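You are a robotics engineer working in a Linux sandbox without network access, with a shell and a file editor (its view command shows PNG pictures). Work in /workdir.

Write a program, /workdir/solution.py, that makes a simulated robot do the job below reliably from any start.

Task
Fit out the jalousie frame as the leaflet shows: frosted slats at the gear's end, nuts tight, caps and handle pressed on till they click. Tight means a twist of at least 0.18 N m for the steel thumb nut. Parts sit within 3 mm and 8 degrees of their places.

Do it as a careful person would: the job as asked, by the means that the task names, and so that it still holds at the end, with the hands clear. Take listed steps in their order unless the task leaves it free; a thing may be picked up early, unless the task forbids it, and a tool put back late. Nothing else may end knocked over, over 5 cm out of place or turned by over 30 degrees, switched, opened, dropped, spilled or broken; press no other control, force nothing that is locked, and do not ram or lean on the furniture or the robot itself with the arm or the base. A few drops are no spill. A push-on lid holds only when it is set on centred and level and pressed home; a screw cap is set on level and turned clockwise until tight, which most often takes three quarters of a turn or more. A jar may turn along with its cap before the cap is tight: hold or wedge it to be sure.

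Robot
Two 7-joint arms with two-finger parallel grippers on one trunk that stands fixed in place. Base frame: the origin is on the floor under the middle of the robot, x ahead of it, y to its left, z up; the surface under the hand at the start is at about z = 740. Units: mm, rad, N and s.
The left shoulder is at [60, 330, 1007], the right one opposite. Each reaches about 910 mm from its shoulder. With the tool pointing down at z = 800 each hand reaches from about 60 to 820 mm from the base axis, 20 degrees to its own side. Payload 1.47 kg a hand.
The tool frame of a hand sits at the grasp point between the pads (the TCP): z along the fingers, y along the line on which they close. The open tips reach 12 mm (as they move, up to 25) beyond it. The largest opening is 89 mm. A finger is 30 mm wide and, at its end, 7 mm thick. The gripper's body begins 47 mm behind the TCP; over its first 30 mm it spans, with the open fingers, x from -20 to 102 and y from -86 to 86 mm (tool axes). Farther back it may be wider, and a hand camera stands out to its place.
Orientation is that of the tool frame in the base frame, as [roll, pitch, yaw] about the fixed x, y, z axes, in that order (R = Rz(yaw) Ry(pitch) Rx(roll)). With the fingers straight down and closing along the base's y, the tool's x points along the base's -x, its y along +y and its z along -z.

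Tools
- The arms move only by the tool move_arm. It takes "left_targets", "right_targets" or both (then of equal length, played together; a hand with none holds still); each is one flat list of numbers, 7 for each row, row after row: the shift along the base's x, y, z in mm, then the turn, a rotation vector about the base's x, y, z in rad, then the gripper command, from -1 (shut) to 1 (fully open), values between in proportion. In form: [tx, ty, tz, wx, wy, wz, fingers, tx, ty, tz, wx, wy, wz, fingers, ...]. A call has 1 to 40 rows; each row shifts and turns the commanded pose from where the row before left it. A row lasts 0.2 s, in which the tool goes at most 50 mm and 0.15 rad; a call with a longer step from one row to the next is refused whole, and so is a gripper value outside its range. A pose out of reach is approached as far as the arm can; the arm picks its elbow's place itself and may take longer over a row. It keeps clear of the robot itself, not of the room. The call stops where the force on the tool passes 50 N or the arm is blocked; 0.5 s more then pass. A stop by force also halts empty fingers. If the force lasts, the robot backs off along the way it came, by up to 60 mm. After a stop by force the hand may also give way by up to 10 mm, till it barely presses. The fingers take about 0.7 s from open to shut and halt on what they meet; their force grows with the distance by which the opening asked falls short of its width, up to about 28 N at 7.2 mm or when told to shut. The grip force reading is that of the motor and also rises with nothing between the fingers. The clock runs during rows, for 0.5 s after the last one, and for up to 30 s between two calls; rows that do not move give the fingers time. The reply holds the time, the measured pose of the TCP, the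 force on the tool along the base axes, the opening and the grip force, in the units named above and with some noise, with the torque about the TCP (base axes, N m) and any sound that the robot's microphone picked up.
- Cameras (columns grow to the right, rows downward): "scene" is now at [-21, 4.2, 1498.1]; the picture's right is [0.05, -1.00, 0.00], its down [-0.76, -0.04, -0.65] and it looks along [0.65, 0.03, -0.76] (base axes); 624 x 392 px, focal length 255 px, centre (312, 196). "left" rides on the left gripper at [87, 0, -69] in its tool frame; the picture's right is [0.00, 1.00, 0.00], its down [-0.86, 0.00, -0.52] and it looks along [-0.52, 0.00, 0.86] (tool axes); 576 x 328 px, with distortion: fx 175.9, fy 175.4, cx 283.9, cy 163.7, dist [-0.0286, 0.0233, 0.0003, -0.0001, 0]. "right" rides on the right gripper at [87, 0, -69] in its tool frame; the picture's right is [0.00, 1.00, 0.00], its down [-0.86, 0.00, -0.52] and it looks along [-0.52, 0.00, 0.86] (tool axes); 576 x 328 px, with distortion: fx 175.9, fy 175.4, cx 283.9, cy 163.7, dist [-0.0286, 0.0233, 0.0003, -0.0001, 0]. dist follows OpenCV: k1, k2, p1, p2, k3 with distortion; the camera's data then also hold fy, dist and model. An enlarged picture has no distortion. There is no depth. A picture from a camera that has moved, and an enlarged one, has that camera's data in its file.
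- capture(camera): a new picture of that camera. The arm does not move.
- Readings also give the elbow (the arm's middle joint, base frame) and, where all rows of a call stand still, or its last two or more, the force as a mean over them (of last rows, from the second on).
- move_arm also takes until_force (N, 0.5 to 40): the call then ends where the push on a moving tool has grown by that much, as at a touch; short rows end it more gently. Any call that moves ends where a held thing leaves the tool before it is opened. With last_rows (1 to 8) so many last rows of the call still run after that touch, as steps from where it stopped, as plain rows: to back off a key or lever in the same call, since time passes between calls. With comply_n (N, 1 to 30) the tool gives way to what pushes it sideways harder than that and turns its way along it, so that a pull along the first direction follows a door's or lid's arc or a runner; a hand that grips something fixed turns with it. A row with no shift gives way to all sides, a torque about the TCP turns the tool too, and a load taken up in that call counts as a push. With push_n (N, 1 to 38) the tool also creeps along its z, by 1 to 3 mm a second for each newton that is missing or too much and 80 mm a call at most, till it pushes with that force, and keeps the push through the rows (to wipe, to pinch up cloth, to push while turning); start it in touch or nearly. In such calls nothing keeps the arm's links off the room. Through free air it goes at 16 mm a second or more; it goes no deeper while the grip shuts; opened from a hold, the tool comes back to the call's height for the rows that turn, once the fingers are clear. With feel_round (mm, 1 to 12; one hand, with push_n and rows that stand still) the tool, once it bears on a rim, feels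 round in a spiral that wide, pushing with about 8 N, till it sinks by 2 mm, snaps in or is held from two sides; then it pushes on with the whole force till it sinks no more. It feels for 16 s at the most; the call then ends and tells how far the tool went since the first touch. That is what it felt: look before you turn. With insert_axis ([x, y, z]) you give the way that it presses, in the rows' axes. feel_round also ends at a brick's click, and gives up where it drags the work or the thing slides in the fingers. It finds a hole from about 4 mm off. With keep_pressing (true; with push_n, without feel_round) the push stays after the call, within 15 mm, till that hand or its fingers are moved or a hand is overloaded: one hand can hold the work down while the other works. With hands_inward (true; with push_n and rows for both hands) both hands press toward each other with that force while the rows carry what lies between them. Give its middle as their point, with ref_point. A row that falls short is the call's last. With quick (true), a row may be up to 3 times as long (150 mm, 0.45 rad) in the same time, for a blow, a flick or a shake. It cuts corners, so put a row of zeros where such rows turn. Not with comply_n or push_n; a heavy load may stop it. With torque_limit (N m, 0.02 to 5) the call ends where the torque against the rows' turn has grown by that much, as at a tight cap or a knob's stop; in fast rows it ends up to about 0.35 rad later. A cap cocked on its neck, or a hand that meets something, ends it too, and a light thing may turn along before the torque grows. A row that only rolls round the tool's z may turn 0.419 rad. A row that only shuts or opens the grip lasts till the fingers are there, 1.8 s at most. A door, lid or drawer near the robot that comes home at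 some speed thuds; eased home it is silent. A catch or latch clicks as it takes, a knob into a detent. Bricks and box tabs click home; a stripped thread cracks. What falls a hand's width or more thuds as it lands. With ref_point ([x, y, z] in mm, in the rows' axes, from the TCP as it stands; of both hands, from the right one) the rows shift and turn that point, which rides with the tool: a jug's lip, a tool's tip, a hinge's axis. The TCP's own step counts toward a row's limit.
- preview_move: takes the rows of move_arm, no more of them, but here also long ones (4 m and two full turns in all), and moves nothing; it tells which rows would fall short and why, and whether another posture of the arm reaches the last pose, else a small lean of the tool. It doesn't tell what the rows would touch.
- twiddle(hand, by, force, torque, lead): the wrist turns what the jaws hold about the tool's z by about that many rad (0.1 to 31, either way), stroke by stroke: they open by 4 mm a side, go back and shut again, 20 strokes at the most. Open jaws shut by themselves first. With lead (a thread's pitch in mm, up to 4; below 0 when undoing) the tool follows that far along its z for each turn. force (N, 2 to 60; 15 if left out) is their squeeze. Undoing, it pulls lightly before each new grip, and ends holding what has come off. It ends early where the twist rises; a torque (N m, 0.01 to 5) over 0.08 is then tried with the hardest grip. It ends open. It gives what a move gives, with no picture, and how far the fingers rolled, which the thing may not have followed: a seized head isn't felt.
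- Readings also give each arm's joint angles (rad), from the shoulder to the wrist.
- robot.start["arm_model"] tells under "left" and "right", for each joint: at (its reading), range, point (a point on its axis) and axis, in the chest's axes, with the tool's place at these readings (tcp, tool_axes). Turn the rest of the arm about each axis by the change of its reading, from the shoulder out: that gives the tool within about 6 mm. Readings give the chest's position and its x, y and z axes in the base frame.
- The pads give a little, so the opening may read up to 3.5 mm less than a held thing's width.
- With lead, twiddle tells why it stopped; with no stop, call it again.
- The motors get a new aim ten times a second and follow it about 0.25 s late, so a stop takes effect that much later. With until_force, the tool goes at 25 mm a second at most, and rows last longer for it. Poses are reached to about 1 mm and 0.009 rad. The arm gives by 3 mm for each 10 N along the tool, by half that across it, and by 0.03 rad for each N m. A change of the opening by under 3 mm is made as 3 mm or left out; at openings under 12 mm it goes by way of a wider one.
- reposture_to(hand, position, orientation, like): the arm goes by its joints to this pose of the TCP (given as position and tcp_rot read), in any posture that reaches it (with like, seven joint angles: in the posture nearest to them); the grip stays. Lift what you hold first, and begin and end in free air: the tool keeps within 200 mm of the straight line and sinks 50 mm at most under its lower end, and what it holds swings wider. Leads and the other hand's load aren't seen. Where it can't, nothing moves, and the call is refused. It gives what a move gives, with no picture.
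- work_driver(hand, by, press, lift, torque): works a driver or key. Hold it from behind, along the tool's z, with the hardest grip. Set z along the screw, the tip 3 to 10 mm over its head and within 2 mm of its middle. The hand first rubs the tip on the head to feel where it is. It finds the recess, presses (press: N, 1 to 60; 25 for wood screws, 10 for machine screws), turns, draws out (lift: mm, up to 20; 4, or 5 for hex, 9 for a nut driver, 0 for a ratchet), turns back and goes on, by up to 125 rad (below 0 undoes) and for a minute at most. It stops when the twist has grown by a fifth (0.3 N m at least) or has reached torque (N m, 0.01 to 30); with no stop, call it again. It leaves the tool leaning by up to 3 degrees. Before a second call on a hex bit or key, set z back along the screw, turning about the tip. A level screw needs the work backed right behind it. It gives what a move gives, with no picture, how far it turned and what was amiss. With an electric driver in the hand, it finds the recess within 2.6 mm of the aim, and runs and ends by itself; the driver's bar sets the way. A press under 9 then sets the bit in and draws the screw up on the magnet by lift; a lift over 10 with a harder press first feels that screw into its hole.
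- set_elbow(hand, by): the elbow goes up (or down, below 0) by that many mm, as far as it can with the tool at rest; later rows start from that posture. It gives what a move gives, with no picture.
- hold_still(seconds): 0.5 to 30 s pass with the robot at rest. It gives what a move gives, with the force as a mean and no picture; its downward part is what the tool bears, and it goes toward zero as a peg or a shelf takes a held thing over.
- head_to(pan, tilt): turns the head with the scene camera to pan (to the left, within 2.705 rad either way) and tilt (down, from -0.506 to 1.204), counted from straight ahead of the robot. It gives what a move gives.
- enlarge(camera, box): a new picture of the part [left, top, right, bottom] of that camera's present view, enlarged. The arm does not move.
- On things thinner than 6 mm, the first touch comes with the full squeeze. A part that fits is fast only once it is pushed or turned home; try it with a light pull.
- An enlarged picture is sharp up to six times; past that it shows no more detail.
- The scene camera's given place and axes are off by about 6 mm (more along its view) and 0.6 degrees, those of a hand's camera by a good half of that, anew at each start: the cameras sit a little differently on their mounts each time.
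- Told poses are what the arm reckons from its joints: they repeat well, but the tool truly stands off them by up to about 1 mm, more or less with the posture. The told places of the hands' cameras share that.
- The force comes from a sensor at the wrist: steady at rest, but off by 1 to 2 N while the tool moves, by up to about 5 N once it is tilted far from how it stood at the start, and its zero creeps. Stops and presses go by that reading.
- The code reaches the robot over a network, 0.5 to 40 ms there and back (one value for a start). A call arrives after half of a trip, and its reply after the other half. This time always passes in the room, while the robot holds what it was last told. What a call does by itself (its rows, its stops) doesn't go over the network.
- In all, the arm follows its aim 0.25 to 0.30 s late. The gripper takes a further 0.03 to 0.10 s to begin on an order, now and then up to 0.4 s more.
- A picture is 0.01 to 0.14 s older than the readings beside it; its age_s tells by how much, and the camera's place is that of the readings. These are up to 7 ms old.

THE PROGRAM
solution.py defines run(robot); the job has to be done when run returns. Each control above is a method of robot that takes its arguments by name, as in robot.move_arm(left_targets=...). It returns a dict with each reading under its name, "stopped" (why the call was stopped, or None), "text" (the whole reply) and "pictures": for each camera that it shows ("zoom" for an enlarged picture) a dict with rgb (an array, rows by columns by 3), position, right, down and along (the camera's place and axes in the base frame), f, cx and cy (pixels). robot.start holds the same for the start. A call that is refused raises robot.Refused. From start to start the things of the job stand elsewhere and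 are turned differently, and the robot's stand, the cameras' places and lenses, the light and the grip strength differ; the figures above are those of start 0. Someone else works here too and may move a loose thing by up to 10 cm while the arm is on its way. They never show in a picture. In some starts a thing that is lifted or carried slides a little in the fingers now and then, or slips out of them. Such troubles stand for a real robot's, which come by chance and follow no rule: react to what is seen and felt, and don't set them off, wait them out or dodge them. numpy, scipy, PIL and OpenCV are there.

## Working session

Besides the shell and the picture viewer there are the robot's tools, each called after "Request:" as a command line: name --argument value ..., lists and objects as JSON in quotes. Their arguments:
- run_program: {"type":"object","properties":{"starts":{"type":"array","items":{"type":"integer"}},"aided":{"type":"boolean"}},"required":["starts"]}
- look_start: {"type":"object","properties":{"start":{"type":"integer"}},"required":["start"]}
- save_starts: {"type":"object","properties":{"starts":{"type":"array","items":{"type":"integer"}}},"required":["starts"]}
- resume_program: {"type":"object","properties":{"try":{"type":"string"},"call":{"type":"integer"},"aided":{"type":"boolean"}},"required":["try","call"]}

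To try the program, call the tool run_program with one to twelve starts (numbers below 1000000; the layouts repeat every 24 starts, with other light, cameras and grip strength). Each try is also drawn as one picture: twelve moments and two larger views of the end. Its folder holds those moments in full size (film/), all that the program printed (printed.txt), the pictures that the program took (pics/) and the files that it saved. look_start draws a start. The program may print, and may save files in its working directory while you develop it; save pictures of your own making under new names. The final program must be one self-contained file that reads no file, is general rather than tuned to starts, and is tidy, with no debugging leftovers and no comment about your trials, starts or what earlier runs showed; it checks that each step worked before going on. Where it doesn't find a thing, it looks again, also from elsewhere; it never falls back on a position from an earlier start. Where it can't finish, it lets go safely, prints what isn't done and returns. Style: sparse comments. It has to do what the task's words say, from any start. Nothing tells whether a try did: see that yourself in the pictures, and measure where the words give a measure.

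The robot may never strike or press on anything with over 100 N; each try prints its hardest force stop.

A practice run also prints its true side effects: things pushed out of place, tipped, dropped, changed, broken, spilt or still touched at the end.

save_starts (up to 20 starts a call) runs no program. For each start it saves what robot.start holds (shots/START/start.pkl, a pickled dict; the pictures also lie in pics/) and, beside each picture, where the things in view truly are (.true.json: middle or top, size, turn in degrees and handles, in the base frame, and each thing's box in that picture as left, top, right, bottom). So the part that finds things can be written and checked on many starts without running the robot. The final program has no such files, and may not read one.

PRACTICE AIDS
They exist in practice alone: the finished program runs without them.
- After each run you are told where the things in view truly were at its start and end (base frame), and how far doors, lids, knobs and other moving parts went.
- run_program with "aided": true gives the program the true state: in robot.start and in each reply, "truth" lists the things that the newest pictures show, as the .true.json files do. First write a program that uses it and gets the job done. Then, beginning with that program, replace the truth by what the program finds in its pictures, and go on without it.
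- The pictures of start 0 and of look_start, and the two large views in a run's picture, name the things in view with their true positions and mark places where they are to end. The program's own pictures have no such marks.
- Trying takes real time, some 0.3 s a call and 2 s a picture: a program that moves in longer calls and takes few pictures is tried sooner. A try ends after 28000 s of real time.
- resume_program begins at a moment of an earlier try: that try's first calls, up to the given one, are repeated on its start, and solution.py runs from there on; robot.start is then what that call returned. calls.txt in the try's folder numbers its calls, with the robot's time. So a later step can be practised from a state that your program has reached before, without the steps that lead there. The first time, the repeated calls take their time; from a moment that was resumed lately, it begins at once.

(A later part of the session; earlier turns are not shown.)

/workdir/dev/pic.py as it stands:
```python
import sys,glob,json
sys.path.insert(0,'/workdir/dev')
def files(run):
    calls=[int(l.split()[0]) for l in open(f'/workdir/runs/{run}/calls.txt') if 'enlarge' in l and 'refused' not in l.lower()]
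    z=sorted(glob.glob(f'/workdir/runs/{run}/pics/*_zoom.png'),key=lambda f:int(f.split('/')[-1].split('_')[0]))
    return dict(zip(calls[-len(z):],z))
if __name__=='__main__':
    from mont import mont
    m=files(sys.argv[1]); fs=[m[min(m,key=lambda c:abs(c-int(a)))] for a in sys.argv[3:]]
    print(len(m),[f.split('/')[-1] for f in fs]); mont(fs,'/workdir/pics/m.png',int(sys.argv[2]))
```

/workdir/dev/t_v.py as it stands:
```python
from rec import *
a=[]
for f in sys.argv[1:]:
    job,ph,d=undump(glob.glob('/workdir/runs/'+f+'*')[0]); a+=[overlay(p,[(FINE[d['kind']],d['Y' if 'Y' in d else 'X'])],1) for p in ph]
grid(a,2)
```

```bash
cd /workdir && cat src/p2*.py
```

```text
# Vision

class Lens:
    """What is learnt about a camera: its mounting error and the colour that it gives to grey steel."""

    def __init__(self):
        self.error, self.grey = np.zeros(6), np.ones(3)

    def balance(self, photos, frame):
        jambs = np.array([[x, y, JAMB_TOP] for x in range(-130, 131, 10) for y in (-153, -135, 135, 153)])
        self.grey = self.grey * np.median(colours(out_of(frame, jambs), photos), 0)


class Photo:
    """An enlarged picture. Blockers are (shape, pose) of things in the way."""

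    def __init__(self, picture, lens, blockers=()):
        self.rgb, self.f, self.lens, self.blockers = picture['rgb'], picture['f'], lens, list(blockers)
        self.centre = np.array([picture['cx'], picture['cy']]) - 0.5
        self.size = np.array(self.rgb.shape[1::-1])
        axes = Rotation.from_matrix(np.c_[picture['right'], picture['down'], picture['along']])
        self.told = pose(picture['position'], axes.as_matrix())
        image = cv2.GaussianBlur(tone(self.rgb), (0, 0), 1.0)
        self.slopes = np.dstack([cv2.Sobel(image, -1, 1, 0, scale=1 / 8), cv2.Sobel(image, -1, 0, 1, scale=1 / 8)])
        self.fresh = np.ones(self.rgb.shape[:2], np.float32)
        self.grain = max(0.25, float(np.percentile(np.sqrt((self.slopes[::3, ::3] ** 2).mean(2)), 35)))

    @property
    def camera(self):
        return self.told @ pose(self.lens.error[:3], turn(self.lens.error[3:]))

    def project(self, P):
        q = into(self.camera, P)
        return self.centre + self.f * q[..., :2] / np.maximum(q[..., 2:], 1)

    def shows(self, P, blockers=()):
        uv = self.project(P)
        seen = ((uv > 4) & (uv < self.size - 5)).all(1)
        for shape, X in self.blockers + list(blockers):
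            seen[seen] = ~shape.hides(into(X, P[seen]), into(X, self.camera[:3, 3]), skin=-0.5)
        return seen

    def erase(self, solids):
        """Rubs out the edges of things that are known."""
        for shape, X in solids:
            P = out_of(X, wire(shape).outline(into(X, self.camera[:3, 3]))[0])
            P = P[self.shows(P, [solid for solid in solids if solid[1] is not X and solid[0] is not FRAME])]
            for u, v in np.round(self.project(P)).astype(int):
                cv2.circle(self.fresh, (int(u), int(v)), 2, 0, -1)
        self.slopes *= self.fresh[..., None]

    def edges(self, uv, n, reach):
        """Offset and strength of the likeliest edge along each normal."""
        steps = np.arange(-int(reach) - 2, int(reach) + 3)
        t = np.c_[n[:, 1], -n[:, 0]]
        slopes = 0
        for along in (-2, 0, 2):
            at = ((uv + along * t)[:, None] + steps[:, None] * n[:, None]).astype(np.float32)
            slopes = slopes + cv2.remap(self.slopes, at, None, cv2.INTER_LINEAR) / 3
        square = lambda d: ((slopes[..., :3] * d[:, None, :1] + slopes[..., 3:] * d[:, None, 1:]) ** 2).mean(2)
        g = np.sqrt(square(n))
        mid, floor = g[:, 1:-1], 1.5 * self.grain
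        upright = (g * g / (g * g + square(t) + 1e-6))[:, 1:-1]
        strength = (mid >= g[:, :-2]) & (mid > g[:, 2:]) & (mid > floor)
        strength = strength * mid / (mid + 2 * floor) * upright ** 3
        j = (strength * np.exp(-(steps[1:-1] / reach) ** 2)).argmax(1)
        i = np.arange(len(j))
        a, b, c = g[i, j], g[i, j + 1], g[i, j + 2]
        return steps[j + 1] + np.clip(0.5 * (a - c) / np.minimum(a - 2 * b + c, -1e-6), -0.5, 0.5), strength[i, j]

    def match(self, shape, X, reach, blockers=()):
        """For the model's visible edge points: place, pixels per mm of shift, offset, strength, pixel size."""
        C = self.camera
        P, T = shape.outline(into(X, C[:3, 3]))
        P, T = out_of(X, P), T @ X[:3, :3].T
        seen = self.shows(P, blockers) & (norm(np.cross(T, unit(P - C[:3, 3]))) > 0.3)
        P, T = P[seen], T[seen]
        if len(P) < 8:
            return None
        uv, q = self.project(P), into(C, P)
        t = unit(self.project(P + 0.01 * T) - uv)
        n = np.c_[-t[:, 1], t[:, 0]]
        pull = np.c_[n, -(n * q[:, :2]).sum(1) / q[:, 2]] * self.f / q[:, 2:] @ C[:3, :3].T
        pixel = np.median(q[:, 2]) / self.f
        return (P, pull, *self.edges(uv, n, max(reach / pixel, 2)), pixel)


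def tone(rgb):
    return np.sqrt(rgb.astype(np.float32) + 8) * 24


def colours(P, photos, blockers=()):
    found = [np.ones(3)]
    for photo in photos:
        u, v = np.round(photo.project(P[photo.shows(P, blockers)])).astype(int).T
        found.append((photo.rgb[v, u] + 2.0) / photo.lens.grey)
    return np.vstack(found)


def agreement(shape, X, photos, blockers=(), all_round=False):
    """How much of the model's outline lies on edges of the pictures, from 0 to 1.

    With all_round, edges of every direction have to agree.
    """
    total, count, worst = 0.0, 10, []
    for photo in photos:
        found = photo.match(shape, X, 0.6, blockers)
        if found:
            _, pull, offset, strength, pixel = found
            hits = strength * np.exp(-0.5 * (offset / max(1.0, 0.45 / pixel)) ** 2)
            total, count = total + hits.sum(), count + len(hits)
            bins = np.cos(np.arctan2(*(pull @ photo.camera[:3, :2]).T)[:, None] - np.arange(8) * np.pi / 8) ** 4
            worst.append((hits @ bins / (bins.sum(0) + 2)).min())
    return min(total / count, 1.3 * np.mean(worst)) if all_round and worst else total / count


def refine(shape, X, photos, shift, twist, reaches, blockers=(), lens=None, axes=np.eye(3)):
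    """Fits a pose to the pictures' edges, and with lens the camera's mounting too.

    shift and twist say how far X may be off along and about the axes, reaches how far to look.
    """
    X0, size = X, 12 + 3 * len(photos)
    spread = np.r_[np.ones(3) * shift, np.ones(3) * twist, [3.5] * 3, [0.007] * 3, [0.3] * (size - 12)]
    basis = np.eye(size)
    basis[:3, :3] = basis[3:6, 3:6] = axes
    prior = basis @ np.diag(spread ** -2.0) @ basis.T
    for reach in reaches:
        drift = np.zeros(size)
        drift[:6] = np.r_[X[:3, 3] - X0[:3, 3], rotvec(X[:3, :3] @ X0[:3, :3].T)]
        if lens is not None:
            drift[6:12] = lens.error
        H, g = prior.copy(), -prior @ drift
        for i, photo in enumerate(photos):
            found = photo.match(shape, X, reach, blockers)
            if not found:
                continue
            P, pull, offset, strength, pixel = found
            J, C = np.zeros((len(P), size)), photo.camera
            J[:, :6] = np.c_[pull, np.cross(P - X[:3, 3], pull)]
            if lens is not None:
                J[:, 6:12] = -np.c_[pull @ C[:3, :3], np.cross(P - C[:3, 3], pull) @ C[:3, :3]]
            if len(photos) > 1:
                J[:, 12 + 3 * i:15 + 3 * i] = -pull
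            weight = 0.15 * strength / (1 + (offset / max(0.4 * reach / pixel, 0.8)) ** 2)
            H += J.T @ (J * weight[:, None])
            g += J.T @ (weight * offset)
        step = np.linalg.solve(H, g)
        X = pose(X[:3, 3] + step[:3], turn(step[3:6]) @ X[:3, :3])
        if lens is not None:
            lens.error += step[6:12]
    return X


class Sheet:
    """The edge directions of some pictures from one viewpoint, laid out on a level plane."""

    def __init__(self, photos, middle, half, cell, margin, blockers=()):
        self.eye, self.middle, self.cell = photos[0].camera[:3, 3], np.array(middle, float), cell
        self.margin = int(margin / cell)
        nx, ny = (np.ones(2) * half / cell).astype(int) + self.margin
        self.corner = self.middle[:2] - cell * np.array([nx - self.margin, ny - self.margin])
        P = self.middle + cell * np.stack(np.mgrid[-nx:nx + 1, -ny:ny + 1, 0:1], -1)[:, :, 0]
        self.field = np.zeros(P.shape[:2] + (2,), np.float32)
        for photo in photos:
            seen = photo.shows(P[::2, ::2].reshape(-1, 3), blockers).reshape(nx + 1, ny + 1)
            seen = cv2.erode(cv2.resize(seen.astype(np.uint8), P.shape[1::-1]), np.ones((5, 5))) > 0
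            if not seen.any():
                continue
            pixels = photo.f * cell / norm(self.eye - self.middle)
            image = cv2.GaussianBlur(tone(photo.rgb), (0, 0), max(0.4 * pixels, 0.3))
            uv = photo.project(P).astype(np.float32)
            image = cv2.remap(image, uv, None, cv2.INTER_LINEAR, borderMode=cv2.BORDER_REPLICATE)
            image = cv2.GaussianBlur(image, (0, 0), 0.6) - cv2.GaussianBlur(image, (0, 0), 3)
            a, b = cv2.Sobel(image, -1, 0, 1, scale=1 / 8), cv2.Sobel(image, -1, 1, 0, scale=1 / 8)
            m = (a * a + b * b).mean(2)
            ridge = (m > 0.6 * cv2.dilate(m, np.ones((3, 3)))) * cv2.remap(photo.fresh, uv, None, cv2.INTER_NEAREST)
            knee = 1.0 + 8 * np.percentile(m[seen], 35)
            self.field[seen] = (np.dstack([(a * a - b * b).mean(2), (2 * a * b).mean(2)])
                                * (ridge / (m + knee))[..., None])[seen]
        self.field = cv2.GaussianBlur(self.field, (0, 0), 1.0) * 1.5

    def scores(self, shape, R, z):
        """The match of a shape, turned by R and with its origin at height z, at every place."""
        flat = lambda P: (self.eye + (P - self.eye) * (self.middle[2] - self.eye[2]) / (P[:, 2:] - self.eye[2]))[:, :2]
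        X, m = pose(np.r_[self.middle[:2], z], R), self.margin
        P, T = shape.outline(into(X, self.eye))
        q = flat(out_of(X, P))
        d = (flat(out_of(X, P + 0.01 * T)) - q) * 100
        stencil = np.zeros((2 * m + 1, 2 * m + 1, 2), np.float32)
        ij = np.clip(np.round((q - self.middle[:2]) / self.cell).astype(int) + m, 0, 2 * m)
        votes = np.c_[d[:, 1] ** 2 - d[:, 0] ** 2, -2 * d[:, 0] * d[:, 1]] / (norm(d)[:, None] + 1e-6)
        np.add.at(stencil, (ij[:, 0], ij[:, 1]), votes / norm(d).sum())
        return cv2.matchTemplate(self.field, stencil, cv2.TM_CCORR)

    def search(self, shape, attitudes, peaks=1, apart=15):
        """(score, pose) for the best places of each attitude (R, z), best first."""
        found = []
        for R, z in attitudes:
            scores = self.scores(shape, R, z)
            for _ in range(peaks):
                i, j = np.unravel_index(scores.argmax(), scores.shape)
                found.append((float(scores[i, j]), pose(np.r_[self.corner + self.cell * np.array([i, j]), z], R)))
                cv2.circle(scores, (int(j), int(i)), int(apart / self.cell), -1.0, -1)
        return best_first(found)

    def clutter(self):
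        """(strength, place) where there are edges other than long straight ones, strongest first."""
        blur = lambda image, width=7: cv2.GaussianBlur(image, (0, 0), width / self.cell)
        field = self.field * (norm(self.field) > 0.3)[..., None]
        busy, found = blur(norm(field)) - np.minimum(norm(blur(field)), 7 * norm(blur(field, 50))), []
        while busy.max() > 0.06:
            i, j = np.unravel_index(busy.argmax(), busy.shape)
            place = self.corner + self.cell * (np.array([i, j]) - self.margin)
            found.append((float(busy[i, j]), np.r_[place, self.middle[2]]))
            cv2.circle(busy, (int(j), int(i)), int(22 / self.cell), 0.0, -1)
        return found


# The tilts at which parts come to rest, and how far they have rolled then.
RESTING = {'cap': [(0, 0), (90, 0), (180, 0)], 'spindle': [(0, 0), (81, 0), (90, 0), (102, 0)],
           'nut': [(0, 0), (76, 0), (180, 0)], 'handle': [(0, 0), (92, 10), (92, -10), (112, 0), (180, 0)],
           'housing': [(0, 0), (90, 9), (90, -9), (180, 0)], 'bar': [(0, 0)], 'slat': [(0, 0), (90, 90)]}
PROPPED = {'nut': [(62, 0), (90, 0)]}
# These stay upright unless they are dropped.
STEADY = LONG + ('housing',)


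def lowest(kind, X):
    return (FINE[kind].cloud() @ X[2, :3]).min() + X[2, 3]


def runs_into(kind, X, shape, Y):
    return (shape.distance(into(Y, out_of(X, 0.7 * FINE[kind].cloud()))) < 0).mean() > 0.12


def laid(kind, place, R, floor):
    return pose(np.r_[place[:2], floor - lowest(kind, pose(R=R))], R)


def tilted(tilt, roll=0):
    return turn(tilt * DEG * EX) @ turn(roll * DEG * EZ)


@functools.lru_cache(None)
def attitudes(kind, floor, dropped):
    """The ways a part may rest on a level surface, as (R, z)."""
    found, ways = [], RESTING[kind] + PROPPED.get(kind, [])
    for tilt, roll in ways[:1] if kind in STEADY and not dropped else ways:
        R = tilted(tilt, roll)
        span = 360 if tilt % 180 and kind not in LONG else 1 if kind in ROUND else 180
        step = 2 if kind in LONG else {'housing': 6, 'cap': 20}.get(kind, 12)
        found += [(turn(yaw * DEG * EZ) @ R, floor - lowest(kind, pose(R=R))) for yaw in range(0, span, step)]
    return found


def settled(kind, X, floors):
    """The resting poses that are nearly X."""
    up, found = X[2, :3], []
    for (tilt, roll), floor in itertools.product(RESTING[kind], floors):
        ups = [tilted(tilt, roll + 180)[2], tilted(tilt, roll)[2]]
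        if kind in ROUND:
            ups = [np.r_[unit(up[:2]) * np.sin(tilt * DEG), np.cos(tilt * DEG)]]
        true_up = min(ups, key=lambda u: angle(u, up))
        Y = laid(kind, X[:3, 3], X[:3, :3] @ swing(true_up, up), floor)
        leeway = 22 if tilt % 180 else 16 if kind == 'bar' else 6
        if angle(true_up, up) < leeway * DEG and abs(Y[2, 3] - X[2, 3]) < (7 if tilt % 180 else 3):
            found += [moved(Y, d * unit(np.cross(Y[:3, 2], EZ))) for d in ((0, -2, 2) if tilt % 180 else (0,))]
    return found


def hues(kind, rgb):
    """Which of the colours a kind of part may have."""
    g, b = (rgb[:, 1:] / rgb[:, :1]).T
    brown = (g < 0.89) & (b > 0.5)
    return {'cap': (b < 0.5) & (g - b < 0.36) & (g < 0.7), 'spindle': (b < 0.5) & (g - b > 0.33), 'housing': brown,
            'handle': brown, 'bar': b > 0.85, 'nut': b > 0.8, 'slat': b > 0}[kind]


def merit(kind, X, photos, blockers=()):
    """How well a part at X agrees with the pictures in outline and colour."""
    share = hues(kind, colours(out_of(X, 0.8 * FINE[kind].cloud()), photos, blockers)).mean()
    score = agreement(FINE[kind], X, photos, blockers, kind not in LONG)
    # Bright metal mirrors the table, which hides its colour and some of its edges.
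    score *= min(1.35 if kind == 'spindle' else 1, (0.5 if kind == 'nut' else 0.1) + 1.8 * share)
    return score * min(1, 0.1 + 2 * agreement(BAR_MARKS, X, photos, blockers)) ** 2 if kind == 'bar' else score


def novelty(X, photos):
    """The share of the colours at a small part that don't occur round it, in light or shade."""
    ring = around(photos[0].camera[:3, 3] - X[:3, 3], 60)
    inner, outer = (np.log(colours(X[:3, 3] + np.vstack([r * ring for r in radii]), photos))
                    for radii in ((3, 6, 9), (28, 34)))
    change = inner[:, None] - outer[1:]
    light = change.mean(2)
    return (((np.ptp(change, axis=2) < 0.12) & (light > -0.8) & (light < 0.15)).sum(1) < 3).mean()


def frosted(X, photos, blockers):
    rgb = colours(out_of(X, FINE['slat'].cloud() * [1, 0.6, 0.5] + 12 * EZ), photos, blockers)
    return bool(np.median(rgb[:, 1] / rgb[:, 2]) < 1.1)


def squarest(photos, place):
    """The one picture, in a list, that has this place nearest to its middle."""
    return [min(photos, key=lambda photo: np.abs(photo.project(place) / photo.size - 0.5).max())]


def best_first(found):
    return sorted(found, key=lambda f: -f[0])


def distinct(found, count, apart, twist=9.0):
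    """The best (score, pose) pairs that differ in place or in the direction of their axes."""
    kept = []
    for score, X in best_first(found):
        if all(norm(X[:3, 3] - Y[:3, 3]) > apart or angle(X[:3, 2], Y[:3, 2]) > twist for _, Y in kept):
            kept.append((score, X))
            if len(kept) == count:
                break
    return kept


def along_ray(X, eye, z):
    """X moved along the line of sight to height z."""
    return moved(X, (eye - X[:3, 3]) * (z - X[2, 3]) / (eye[2] - X[2, 3]))


def rivals(kind, X):
    """X and the poses that are easily mistaken for it."""
    if kind == 'slat':
        across = EX if abs(X[2, 0]) < 0.7 else EZ
        return [X @ pose(x * across + y * EY) for x in (0, -4, 4) for y in (0, -6, 6, -12, 12)]
    if kind == 'bar':
        return [X @ pose([x, 0, 0]) for x in (0, -4, 4, -8, 8, -12, 12)]
    if kind == 'handle':
        tipped = [X @ pose(9 * EZ, turn(a * DEG * EX)) @ pose(-9 * EZ) for a in (0, -10, 10, -19, 19)]
        return tipped + [X @ pose([x, 0, 0]) for x in (-5, -2.5, 2.5, 5)]
    if kind == 'housing':
        return [X]
    level = unit(np.cross(X[:3, 2], EZ) + 1e-6 * EX)
    swapped = pose(X[:3, 3], turn(np.pi * np.cross(level, X[:3, 2])) @ X[:3, :3])
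    return [Y @ pose([0, 0, z]) for Y in (X, swapped) for z in ((0, -3, 3, -6, 6, -9, 9) if abs(X[2, 2]) < 0.8 else (0,))]


def jolted(X, photos):
    """Poses round X from which a fit may end in a better place."""
    tips = [turn(a * axis) @ X[:3, :3] for axis in X[:3, :3].T for a in (-0.13, 0.13) if abs(axis[2]) < 0.9]
    return [along_ray(pose(X[:3, 3], R), photo.camera[:3, 3], X[2, 3] + rise)
            for R in tips + [X[:3, :3]] for rise in (-2.5, 2.5) for photo in photos]


def grounded(kind, X, eye, heights):
    """The poses along the line of sight in which a part at X neither floats nor sinks in."""
    footprint = (0.55 if kind == 'slat' else 0.75) * FINE[kind].cloud()
    path = [along_ray(X, eye, X[2, 3] - lowest(kind, X) + TABLE + z) for z in (0, 10, 20, 35, 50)]
    floors, found = np.unique(np.round([heights(out_of(Y, footprint)).max() for Y in path], 1)), []
    for floor in floors:
        Y = along_ray(X, eye, X[2, 3] - lowest(kind, X) + floor)
        found.append((-abs(heights(out_of(Y, footprint)).max() - floor), Y))
    return [Y for misfit, Y in found if misfit > max(m for m, _ in found) - 1]


def pinpoint(kind, photos, near, heights, blockers, dropped, within=26):
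    """(merit, pose) of a part near the pose that it is believed to have."""
    shape, long, stereo = FINE[kind], kind in LONG, len(photos) > 1
    tried = [near, moved(near, 4 * EZ)] if stereo else rivals(kind, near) if long else []
    for photo in photos if within else ():
        cell = max(1.2 if long else 0.7, 1.2 * norm(photo.camera[:3, 3] - near[:3, 3]) / photo.f)
        sheet = Sheet([photo], near[:3, 3], within, cell, 170 if long else 65)
        floor = np.median(heights(out_of(near, shape.cloud())))
        for _, X in distinct(sheet.search(shape, attitudes(kind, round(floor), dropped), 2), 6, 6, 0.3):
            tried += grounded(kind, X, sheet.eye, heights)

    def best(poses, shift, twist, reaches):
        fits = [refine(shape, X, photos, shift, twist, reaches, blockers) for X in poses]
        return best_first([(merit(kind, X, photos, blockers), X) for X in fits if lowest(kind, X) > TABLE - 3]
                          + [(0, near)])[0]

    twist = [0.03, 0.03, 0.1] if long else 0.2
    score, X = 0, best(tried, [4, 4, 0.5], twist, (4, 3, 2, 1.5, 1))[1]
    for hop in range(4 if stereo else 1):
        before, tried = score, rivals(kind, X) + (jolted(X, photos) if hop else [])
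        score, X = best(tried, [3, 3, 1.5 if stereo else 0.3], twist, (2.5, 2, 1.5, 1, 0.7, 0.7))
        floors = np.unique(heights(out_of(X, shape.cloud())))
        rest = best(settled(kind, X, floors), [1.5, 1.5, 0.01], [1e-4, 1e-4, 0.05], (2, 1.5, 1, 0.7))
        if rest[0] > max(0.6, 0.9 * score) or score < max(before + 0.01, 0.15):
            break
    return rest if rest[0] > (0.9 if len(floors) > 1 else 0.75) * score else (score, X)


def fallen(kind, photos, place, solids):
    """[(merit, pose)] of a long part that has fallen near a place and rests on the table or the solids."""
    shape, axis, tried = FINE[kind], LENGTHWISE[kind], []

    def room(X):
        P = out_of(X, shape.cloud()[::3])
        return min([lowest(kind, X) - TABLE] + [s.distance(into(Y, P)).min() for s, Y in near])

    near = [(s, Y) for s, Y in solids if s.distance(into(Y, place[None]))[0] < 300]
    rolls = (0, 90) if kind == 'bar' else range(0, 180, 30)
    for photo in photos:
        photo.erase(solids)
        eye, seeds = photo.camera[:3, 3], []
        sheets = [Sheet([photo], np.r_[place[:2], TABLE + z], 160, 1.7, 135) for z in (8, 35, 62, 90)]
        for yaws in np.arange(0, 180, 2).reshape(10, -1):
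            turns = [turn(yaw * DEG * EZ) @ turn(roll * DEG * axis) for yaw in yaws for roll in rolls]
            found = [f for sheet in sheets for f in sheet.search(shape, [(R, sheet.middle[2]) for R in turns])]
            found = distinct([(score, along_ray(X, eye, TABLE)) for score, X in found], 4, 10, 0.4)
            seeds += [(score * 0.8 ** rank, X) for rank, (score, X) in enumerate(found)]
        for (_, X), z, slope in itertools.product(best_first(seeds)[:12], range(3, 100, 5), range(-20, 21, 4)):
            R = turn(slope * DEG * np.cross(X[:3, :3] @ axis, EZ)) @ X[:3, :3]
            tried.append(along_ray(pose(X[:3, 3], R), eye, TABLE + z))
    twist = 0.05 + 0.25 * axis
    fit = lambda X, reaches: refine(shape, X, photos, 5, twist, reaches, solids, axes=X[:3, :3])
    rated = lambda poses: [(merit(kind, X, photos, solids), X) for X in poses
                           if -3 < room(X) < 5 and not any(runs_into(kind, X, *solid) for solid in near)]
    found = [fit(X, (5, 3.5, 2.5)) for X in tried if -5 < room(X) < 5]
    found = distinct([(agreement(shape, X, photos, solids), X) for X in found], 10, 4, 0.2)
    for slides in (range(-36, 37, 6), (0, -3, 3)):
        tried = [X @ pose(slide * axis) for _, X in found for slide in slides]
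        found = distinct(rated(fit(X, (4, 3, 2, 1.5, 1, 1)) for X in tried), 3, 4, 0.2)
    return found[:1]


def locate(shape, photos, middle, half, blockers):
    """(agreement, pose) of a fixture that stands somewhere in an area."""
    counts, found = np.ceil(np.ones(2) * half / 230).astype(int), []
    turns = [(turn(yaw * DEG * EZ), TABLE) for yaw in range(-80, 81, 2)]
    for cell in np.ndindex(*counts):
        centre = np.r_[middle[:2] + half * ((2 * np.array(cell) + 1) / counts - 1), TABLE + 0.7 * shape.bounds()[1][2]]
        sheet = Sheet(photos, centre, half / counts, 2.5, 200, blockers)
        found += sheet.search(shape, turns, 2, 20)
    fit = lambda X: refine(shape, X, photos, [12, 12, 0.1], [1e-3, 1e-3, 0.05], (9, 7, 5, 4, 3, 2), blockers)
    best = lambda poses: best_first([(agreement(shape, X, photos, blockers), X) for X in map(fit, poses)])[0]
    X = best(X for _, X in distinct(found, 5, 15))[1]
    for shifts in (np.outer([0, -50, 50], EX), np.outer([0, -10, 10, -21, 21], EY), np.outer([0, -5, 5], EX)):
        score, X = best([X @ pose(shift) for shift in shifts])
    return score, X
```

```bash
cd /workdir && cat src/p1*.py
```

```text
"""Fits out the jalousie frame in the leaflet's order.

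Things are found by matching edge models to pictures. Grasps are chosen by
reach and clearance, and every joint is checked by depth, force or sound.
"""
import contextlib
import functools
import itertools

import cv2
import numpy as np
from scipy.spatial.transform import Rotation

DEG = np.pi / 180
EX, EY, EZ = np.eye(3)
TABLE = 740.0


class Trouble(Exception):
    """A step did not work."""


# Geometry. Poses are 4 x 4 matrices.

def norm(v):
    return np.linalg.norm(v, axis=-1)


def unit(v):
    return v / np.maximum(norm(v), 1e-12)[..., None]


def turn(w):
    a = np.sqrt(w[0] ** 2 + w[1] ** 2 + w[2] ** 2)
    if a < 1e-12:
        return np.eye(3)
    x, y, z = w[0] / a, w[1] / a, w[2] / a
    K = np.array([[0, -z, y], [z, 0, -x], [-y, x, 0]])
    return np.eye(3) + np.sin(a) * K + (1 - np.cos(a)) * K @ K


def rotvec(R):
    return Rotation.from_matrix(R).as_rotvec()


def angle(a, b):
    return np.arccos(np.clip(unit(a) @ unit(b), -1, 1))


def swing(a, b):
    """The shortest rotation that takes direction a to b."""
    return turn(unit(np.cross(a, b)) * angle(a, b))


def around(axis, count):
    """Unit vectors all round an axis."""
    a = np.linspace(0, 2 * np.pi, count, endpoint=False)
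    return np.c_[np.cos(a), np.sin(a), 0 * a] @ swing(EZ, axis + 1e-6 * EX).T


def pose(t=(0, 0, 0), R=np.eye(3)):
    X = np.eye(4)
    X[:3, :3], X[:3, 3] = R, t
    return X


def inverse(X):
    return pose(-X[:3, 3] @ X[:3, :3], X[:3, :3].T)


def moved(X, shift):
    return pose(X[:3, 3] + shift, X[:3, :3])


def into(X, P):
    return (P - X[:3, 3]) @ X[:3, :3]


def out_of(X, P):
    return P @ X[:3, :3].T + X[:3, 3]


def pointing(yaw, lean=0.0):
    """Fingers down, the camera's side toward yaw, the fingertips leaning that way."""
    return turn(yaw * EZ) @ turn(-lean * EY) @ np.diag([1.0, -1, -1])


class Shape:
    """Boxes and upright rods: their edges for matching, their bulk for hiding and clearance."""

    def __init__(self, step):
        self.step = step
        self.P, self.T = np.zeros((0, 3)), np.zeros((0, 3))
        self.boxes, self.rods, self.pillows = [], [], []
        self.skin = None

    def add(self, P, T):
        self.P, self.T = np.vstack([self.P, P]), np.vstack([self.T, np.broadcast_to(T, P.shape)])

    def spread(self, a, b):
        n = int(norm(b - a) / self.step + 0.7)
        return a + np.outer((np.arange(n) + 0.5) / max(n, 1), b - a)

    def line(self, a, b):
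        a, b = np.array(a, float), np.array(b, float)
        self.add(self.spread(a, b), unit(b - a))

    def ring(self, x, y, z, r):
        a = np.linspace(0, 2 * np.pi, max(12, int(2 * np.pi * r / self.step)), endpoint=False)
        c, s = np.cos(a), np.sin(a)
        self.add(np.c_[x + r * c, y + r * s, z + 0 * a], np.c_[-s, c, 0 * a])

    def box(self, a, b, edges='all'):
        lo, hi = np.minimum(a, b).astype(float), np.maximum(a, b).astype(float)
        self.boxes.append((lo, hi))
        for k, u, v in itertools.product(range(3), (lo, hi), (lo, hi)):
            a = lo.copy()
            a[k - 1], a[k - 2] = u[k - 1], v[k - 2]
            b = np.where(np.arange(3) == k, hi, a)
            if {'all': True, 'upper': b[2] == hi[2], 'top': a[2] == hi[2], 'none': False}[edges]:
                self.line(a, b)

    def rod(self, x, y, z0, z1, r, rims=(0, 1)):
        self.rods.append((x, y, z0, z1, r))
        for k in rims:
            self.ring(x, y, (z0, z1)[k], r)

    def pillow(self, lo, hi, r):
        lo, hi = np.array(lo, float), np.array(hi, float)
        self.pillows.append((lo + r, hi - r, r))
        self.boxes.append((lo + 0.3 * r, hi - 0.3 * r))

    def outline(self, eye):
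        """Points and tangents of the edges seen from eye."""
        P, T = [self.P], [self.T]
        for x, y, z0, z1, r in self.rods:
            e = eye[:2] - (x, y)
            c = r / max(norm(e), r)
            e = unit(e)
            for side in (-1, 1):
                q = (x, y) + r * (c * e + side * np.sqrt(1 - c * c) * np.array([-e[1], e[0]]))
                P.append(self.spread(np.r_[q, z0], np.r_[q, z1]))
                T.append(np.broadcast_to(EZ, P[-1].shape))
        for (lo, hi, r), axis, side in itertools.product(self.pillows, np.eye(3), (-1, 1)):
            n = side * unit(np.cross(axis, eye - (lo + hi) / 2))
            corner = np.where(n > 0, hi, lo)
            P.append(self.spread(np.where(axis, lo, corner), np.where(axis, hi, corner)) + r * n)
            T.append(np.broadcast_to(axis, P[-1].shape))
        for lo, hi, r in self.pillows:
            n = around(eye - (lo + hi) / 2, int(2 * np.pi * r / self.step))
            P.append(np.where(n > 0, hi, lo) + r * n)
            T.append(unit(np.cross(n, eye - P[-1])))
        P, T = np.vstack(P), np.vstack(T)
        seen = ~self.hides(P, eye)
        return P[seen], T[seen]

    def hides(self, P, eye, skin=0.12):
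        d = eye - P
        d = np.where(np.abs(d) < 1e-9, 1e-9, d)
        hidden = np.zeros(len(P), bool)
        for lo, hi in self.boxes:
            a, b = (lo + skin - P) / d, (hi - skin - P) / d
            hidden |= np.maximum(np.minimum(a, b).max(1), 0) < np.minimum(np.maximum(a, b).min(1), 1)
        A = d[:, 0] ** 2 + d[:, 1] ** 2
        for x, y, z0, z1, r in self.rods:
            u, v = P[:, 0] - x, P[:, 1] - y
            B = u * d[:, 0] + v * d[:, 1]
            w = np.sqrt(np.maximum(B * B - A * (u * u + v * v - (r - skin) ** 2), 0))
            a, b = (z0 + skin - P[:, 2]) / d[:, 2], (z1 - skin - P[:, 2]) / d[:, 2]
            enter = np.maximum(np.maximum((-B - w) / A, np.minimum(a, b)), 0)
            hidden |= enter < np.minimum(np.minimum((w - B) / A, np.maximum(a, b)), 1)
        return hidden

    def distance(self, P):
        d = np.full(len(P), 1e4)
        for lo, hi in self.boxes:
            q = np.maximum(lo - P, P - hi)
            d = np.minimum(d, norm(np.maximum(q, 0)) + np.minimum(q.max(1), 0))
        for x, y, z0, z1, r in self.rods:
            q = np.c_[np.hypot(P[:, 0] - x, P[:, 1] - y) - r, np.maximum(z0 - P[:, 2], P[:, 2] - z1)]
            d = np.minimum(d, norm(np.maximum(q, 0)) + np.minimum(q.max(1), 0))
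        return d

    def bounds(self):
        return self.cloud().min(0), self.cloud().max(0)

    def cloud(self):
        """Points on the surface."""
        if self.skin is None:
            ticks = lambda a, b: np.linspace(a, b, int((b - a) / max(4, (b - a) / 32)) + 2)
            points = []
            for lo, hi in self.boxes:
                G = np.stack(np.meshgrid(*map(ticks, lo, hi)), -1).reshape(-1, 3)
                points.append(G[((G == lo) | (G == hi)).any(1)])
            for x, y, z0, z1, r in self.rods:
                a, z = np.meshgrid(np.linspace(0, 2 * np.pi, 8 + 4 * int(r / 3), endpoint=False), ticks(z0, z1))
                points.append(np.c_[x + r * np.cos(a.ravel()), y + r * np.sin(a.ravel()), z.ravel()])
            self.skin = np.vstack(points)
        return self.skin


# Models. Fixtures have their origin on the table, parts in their middle.

ROWS, SLOTS = (-90, -30, 30, 90), (-75, -25, 25, 75)
PIN_Y, JAMB_TOP, PLATE_TOP = 145, 40, 20
GEAR, STUD_X = np.array([-85.0, -200, 0]), 40


def frame_shape(step, pins):
    s = Shape(step)
    s.box([-139.8, -159.7, 0], [-30.2, -225, PLATE_TOP], 'upper')
    for side in (-1, 1):
        s.box([-139.8, side * 125, 0], [139.8, side * 159.7, JAMB_TOP], 'upper')
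        s.box([side * 122.2, -125, 0], [side * 139.8, 125, 29.2], 'top')
        for end in (-1, 1):
            s.box([end * 139.8, side * 55.4, 0], [end * 157.7, side * 104.6, 17], 'top')
        for x in ROWS:
            s.box([x - 7, side * 104, 0], [x + 7, side * 125, 72], 'none')
    if pins:
        s.step = 1.0
        s.ring(*GEAR[:2], PLATE_TOP, 4.5)
        tips = [(x, y, JAMB_TOP, 61.7 if abs(x) > 60 else 53) for x in ROWS for y in (-PIN_Y, PIN_Y)]
        for x, y, foot, top in tips + [(GEAR[0] + d, GEAR[1], PLATE_TOP, 40) for d in (-STUD_X, STUD_X)]:
            s.rod(x, y, foot, top - 1, 2.8, rims=())
            s.ring(x, y, top, 1.8)
    return s


def board_shape(step, whole=True):
    s = Shape(step)
    if whole:
        s.box([-134.8, -99.8, 0], [134.8, 99.8, 8.7], 'top')
    else:
        for u, v in itertools.product((-1, 1), (-1, 1)):
            s.box([u * 128, v * 93, 0], [u * 138, v * 103, 9], 'none')
    for x in (-60, 60):
        s.box([x - 3.6, 12, 9], [x + 3.6, 90, 16], 'none')
    s.rod(105, -75, 9, 22, 9.9)
    for x, y in ((-35, -75), (-35, -25), (39, -75)):
        s.rod(x, y, 9, 21, 2.5, rims=())
    return s


def rack_shape(step, filled=()):
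    s = Shape(step)
    s.box([-100, -100, 0], [100, 100, 12], 'top')
    for x, u, v in itertools.product(SLOTS, (-1, 1), (-1, 1)):
        s.box([x + 3.7 * u, 72.4 * v, 12], [x + 16 * u, 97 * v, 42], 'top')
    for x in filled:
        s.box([x - 2.5, -119.8, 12], [x + 2.5, 119.8, 87])
    return s


def leaflet_shape(step):
    s = Shape(step)
    s.box([0, -220, 0], [3, 220, 300], 'none')
    for a, b in (((-210, 0), (-210, 300)), ((210, 0), (210, 300)), ((-210, 0), (210, 0)), ((-210, 300), (210, 300))):
        s.line((0, *a), (0, *b))
    return s


def bar_marks(step):
    """A bar's holes and ends, which tell it from other straight edges."""
    s = Shape(step)
    s.box([-106, -9, -4.5], [106, 9, 4.5], 'none')
    for x, z in itertools.product(ROWS, (-4.5, 4.5)):
        s.ring(x, 0, z, 3.2)
    for x, side in itertools.product((-106, 106), (-1, 1)):
        s.line([x, -9, 4.5 * side], [x, 9, 4.5 * side])
        s.line([x, 9 * side, -4.5], [x, 9 * side, 4.5])
    return s


def part_shape(kind, step):
    s = Shape(step)
    if kind == 'slat':
        s.box([-2.5, -119.8, -37.5], [2.5, 119.8, 37.5])
    elif kind == 'bar':
        s.box([-106, -9, -4.5], [106, 9, 4.5])
        for x, z in itertools.product(ROWS, (-4.5, 4.5)):
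            s.ring(x, 0, z, 3.2)
    elif kind == 'cap':
        s.rod(0, 0, -9, 7, 7.5)
        s.rod(0, 0, 7, 9, 5.5, rims=(1,))
        s.ring(0, 0, -9, 3.8)
    elif kind == 'spindle':
        s.rod(0, 0, -26.8, -15, 3.9)
        s.rod(0, 0, -15, 6, 8.9)
        s.rod(0, 0, 6, 26.6, 3.9)
        s.rod(0, 0, -28, 28, 2.8)
    elif kind == 'housing':
        s.rod(0, 0, -13.5, 13.5, 17)
        s.ring(0, 0, 13.5, 5.3)
        s.box([-34, -10, -13.5], [34, 10, -8.3], 'none')
        for side in (-1, 1):
            s.rod(side * STUD_X, 0, -13.5, -8.3, 10.5)
            s.ring(side * STUD_X, 0, -8.3, 4.4)
            for z in (-13.5, -8.3):
                s.line([-34, side * 10, z], [34, side * 10, z])
    elif kind == 'nut':
        s.rod(0, 0, -16, 5, 7.5)
        s.rod(0, 0, 5, 16, 12.6)
        for z in (-16, 16):
            s.ring(0, 0, z, 3.5)
    elif kind == 'handle':
        s.rod(0, 0, -16, 6.2, 7.9)
        s.rod(0, 0, 6.2, 7.8, 6.3, rims=(1,))
        s.ring(0, 0, -16, 4.5)
        s.pillow([-23.9, -4.1, 1.8], [23.9, 4.1, 16], 3)
    return s


@functools.lru_cache(None)
def wire(shape):
    """A shape with every one of its edges."""
    s = Shape(2)
    for lo, hi in shape.boxes:
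        s.box(lo, hi)
    for rod in shape.rods:
        s.rod(*rod)
    return s


def tip_reach(width):
    """How far the fingertips stand beyond the TCP at this opening."""
    return np.sqrt(55 ** 2 - (width / 2 - 9) ** 2) - 29.9


@functools.lru_cache(None)
def hand_shape(width):
    s, h, tip = Shape(10), width / 2, tip_reach(width)
    for side in (-1, 1):
        s.box([-15.5, side * h, tip - 40], [15.5, side * (h + 7), tip], 'none')
        s.box([-8.5, side * h, tip - 40], [8.5, side * (h + 13.5), tip - 9], 'none')
        s.box([-14, side * h, tip - 56], [14, side * (h + 22), tip - 39], 'none')
        s.box([-14, side * h, tip - 90], [14, side * min(h + 50, 86), tip - 54], 'none')
    s.box([-21, -52, -80], [28, 52, -47], 'none')
    s.box([-57, -17, -122], [-30, 17, -79], 'none')
    s.box([-39, -52, -200], [39, 52, -80], 'none')
    s.box([30, -16, -128], [112, 16, -76], 'none')
    s.box([80, -16, -80], [103, 16, -65], 'none')
    return s


COUNTS = {'slat': 4, 'bar': 2, 'cap': 4, 'spindle': 1, 'housing': 1, 'nut': 2, 'handle': 1}
LONG, ROUND = ('slat', 'bar'), ('cap', 'spindle', 'nut')
FINE = {kind: part_shape(kind, 2.0 if kind in LONG else 0.8) for kind in COUNTS}
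LENGTHWISE, BAR_MARKS = {'slat': EY, 'bar': EX}, bar_marks(1.2)
FRAME, BARE_FRAME = frame_shape(3, True), frame_shape(4, False)
BOARD, BOARD_TRIM = board_shape(3), board_shape(3, whole=False)
RACK, LEAFLET = rack_shape(3), leaflet_shape(5)
```

```bash
cd /workdir/dev && cat rec.py; cat t_ex.py; OMP_NUM_THREADS=1 python3 t_v.py 031_start115/d0339 031_start115/d0459 031_start115/d0530 031_start115/d0570; ls pics/m.png ../pics/m.png 2>/dev/null
```

```text
from ds import *
import json
class Fake:
    Refused=RuntimeError
    def __init__(s): s.start=pickle.load(open('/workdir/shots/0/start.pkl','rb'))
VERB=[int(os.environ.get('V',0))]
def note(self,*a):
    if VERB[0]: print('[%3.0f]'%time.process_time(),*a,flush=True)
Scene.note=note
def rec(start):
    d=pickle.load(open(sorted(glob.glob(f'/workdir/runs/*_start{start}/data.pkl'))[-1],'rb'))
    job=Job(Fake()); L={'scene':job.lens,'left':job.left.lens,'right':job.right.lens}
    for k,(e,g) in d['lens'].items(): L[k].error,L[k].grey=e,g
    job.fixtures={'frame':(FRAME,d['fix']['frame']),'leaflet':(LEAFLET,d['fix']['leaflet'])}
    def ph(x):
        p=dict(x['pic']); p['rgb']=cv2.imdecode(p['rgb'],1)
        bl=[(hand_shape(w),X) for X,w in x['hands'].values()] if x['cam']=='scene' else [(hand_outline(x['hands'][x['cam']][1]),x['hands'][x['cam']][0])]
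        return Photo(p,L[x['cam']],bl)
    d['get']=lambda tag:[ph(x) for x in d['data'] if x['tag']==tag]
    d['tags']=list(dict.fromkeys(x['tag'] for x in d['data']))
    d['T']=json.load(open(f'/workdir/dev/truth{start%24}.json'))['T']
    return job,d
def report(job,T):
    for k in COUNTS:
        Tk=[x for x in T if NAMES.get(x['name'])==k]; o=[]
        for p in [p for p in job.parts if p.kind==k]:
            e=[norm(np.array(x['centre'])-p.place) for x in Tk]; t=Tk[np.argmin(e)]
            o.append('%.2f%s%s'%(p.score,'*%.0f'%min(e)+('(t%.0f/%d)'%(p.tilt/DEG,t['tilt']) if abs(p.tilt/DEG-t['tilt'])>6 else '') if min(e)<22 else 'FALSE(%.0f,%.0f)'%tuple(p.place[:2]),' COLOUR' if k=='slat' and p.frosted!=('frost' in t['name']) else ''))
        print('  ',k,*o,'MISSING'*(len(o)<len(Tk)),end=';')
    print(flush=True)
def stitch(job,tiles,target,span):
    t0=tiles[0]; q=into(t0.told,np.array(target,float)); W,H=t0.size
    f=min(W*q[2]/span,6*255); c=np.array([W,H])/2-f*q[:2]/q[2]
    u,v=np.meshgrid(np.arange(W)+.5,np.arange(H)+.5); x=(u-c[0])/f; y=(v-c[1])/f
    out=np.zeros((H,W,3),np.uint8); best=np.full((H,W),9.)
    for t in tiles:
        U=(t.centre[0]+t.f*x).astype(np.float32); V=(t.centre[1]+t.f*y).astype(np.float32)
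        d=np.maximum(np.abs(U/t.size[0]-.5),np.abs(V/t.size[1]-.5)); m=d<best; best[m]=d[m]
        out[m]=cv2.remap(t.rgb,U,V,cv2.INTER_CUBIC,borderMode=cv2.BORDER_REPLICATE)[m]
    R=t0.told[:3,:3]
    return Photo(dict(rgb=out,f=f,cx=c[0],cy=c[1],right=R[:,0],down=R[:,1],along=R[:,2],position=t0.told[:3,3]),t0.lens,t0.blockers)
Scene.dump=lambda *a,**k:None
def undump(f):
    d=pickle.load(open(f,'rb')); job=Job(Fake()); ph=[]
    for p in d['photos']:
        L=Lens(); L.error,L.grey=p['error'],p['grey']; R=p['told'][:3,:3]; bl=[]
        for boxes,rods,X in p['blockers']:
            s=Shape(10); s.boxes,s.rods=boxes,rods; bl.append((s,X))
        ph.append(Photo(dict(rgb=cv2.imdecode(p['png'],1),f=p['f'],cx=p['centre'][0]+.5,cy=p['centre'][1]+.5,right=R[:,0],down=R[:,1],along=R[:,2],position=p['told'][:3,3]),L,bl))
    job.fixtures={n:({'frame':FRAME,'leaflet':LEAFLET,'board':BOARD,'rack':RACK}[n],X) for n,X in d['fix'].items()}
    for k,X,sc,fr,fit in d['parts']:
        job.parts.append(Part(k,X,sc,fr)); job.parts[-1].fitted=fit
    job.left.frame,job.right.frame=d['frames']
    return job,ph,d
import pic as _pic
def photo_of(run,call,job,lens):
    f=_pic.files(run)[call]; j=json.load(open(f[:-4]+'.json')); j['rgb']=np.array(Image.open(f).convert('RGB'))
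    return Photo(j,lens,[])
def surveys(run):
    """(call, job, tiles) for each survey of a run"""
    calls=[(int(l.split()[0]),l.split()[3]) for l in open(f'/workdir/runs/{run}/calls.txt') if l.split()[0].isdigit() and len(l.split())>3]
    groups,cur=[],[]
    for n,c in calls:
        if c=='enlarge': cur.append(n)
        else:
            if len(cur)>=12: groups.append(cur)
            cur=[]
    dumps=sorted(glob.glob(f'/workdir/runs/{run}/d*.pkl')); num=lambda f:int(f.split('/')[-1][1:5])
    lens=[undump(f)[1][0].lens for f in dumps if 'held_slat' in f][0]
    for g in groups:
        before=[f for f in dumps if num(f)<g[0]]
        job=undump(before[-1] if before else dumps[0])[0]; job.lens=lens
        if not before: job.parts=[]
        tiles=[photo_of(run,n,job,lens) for n in g]
        yield g[-1],job,tiles
from rec import *
for f in sys.argv[1:]:
    job,ph,d=undump(f); k=d['kind']; oth=job.solids(job.parts[d['part']]); t=time.time()
    if d['score']<float(os.environ.get('MIN',0)): continue
    sc,X=pinpoint(k,ph,d['near'],job.heights,oth,False); t=time.time()-t
    e=norm(X[:3,3]-d['X'][:3,3])
    if e>0.8 or abs(sc-d['score'])>0.08 or os.environ.get('ALL'): print(f.split('runs/')[-1].replace('_examine','').replace('_start','/')[:-4],'%.2f->%.2f'%(d['score'],sc),'%.1f mm'%e,X[:3,3].round(1),'t%.0f->%.0f'%(angle(d['X'][:3,2],EZ)/DEG,angle(X[:3,2],EZ)/DEG),flush=True)
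../pics/m.png
```

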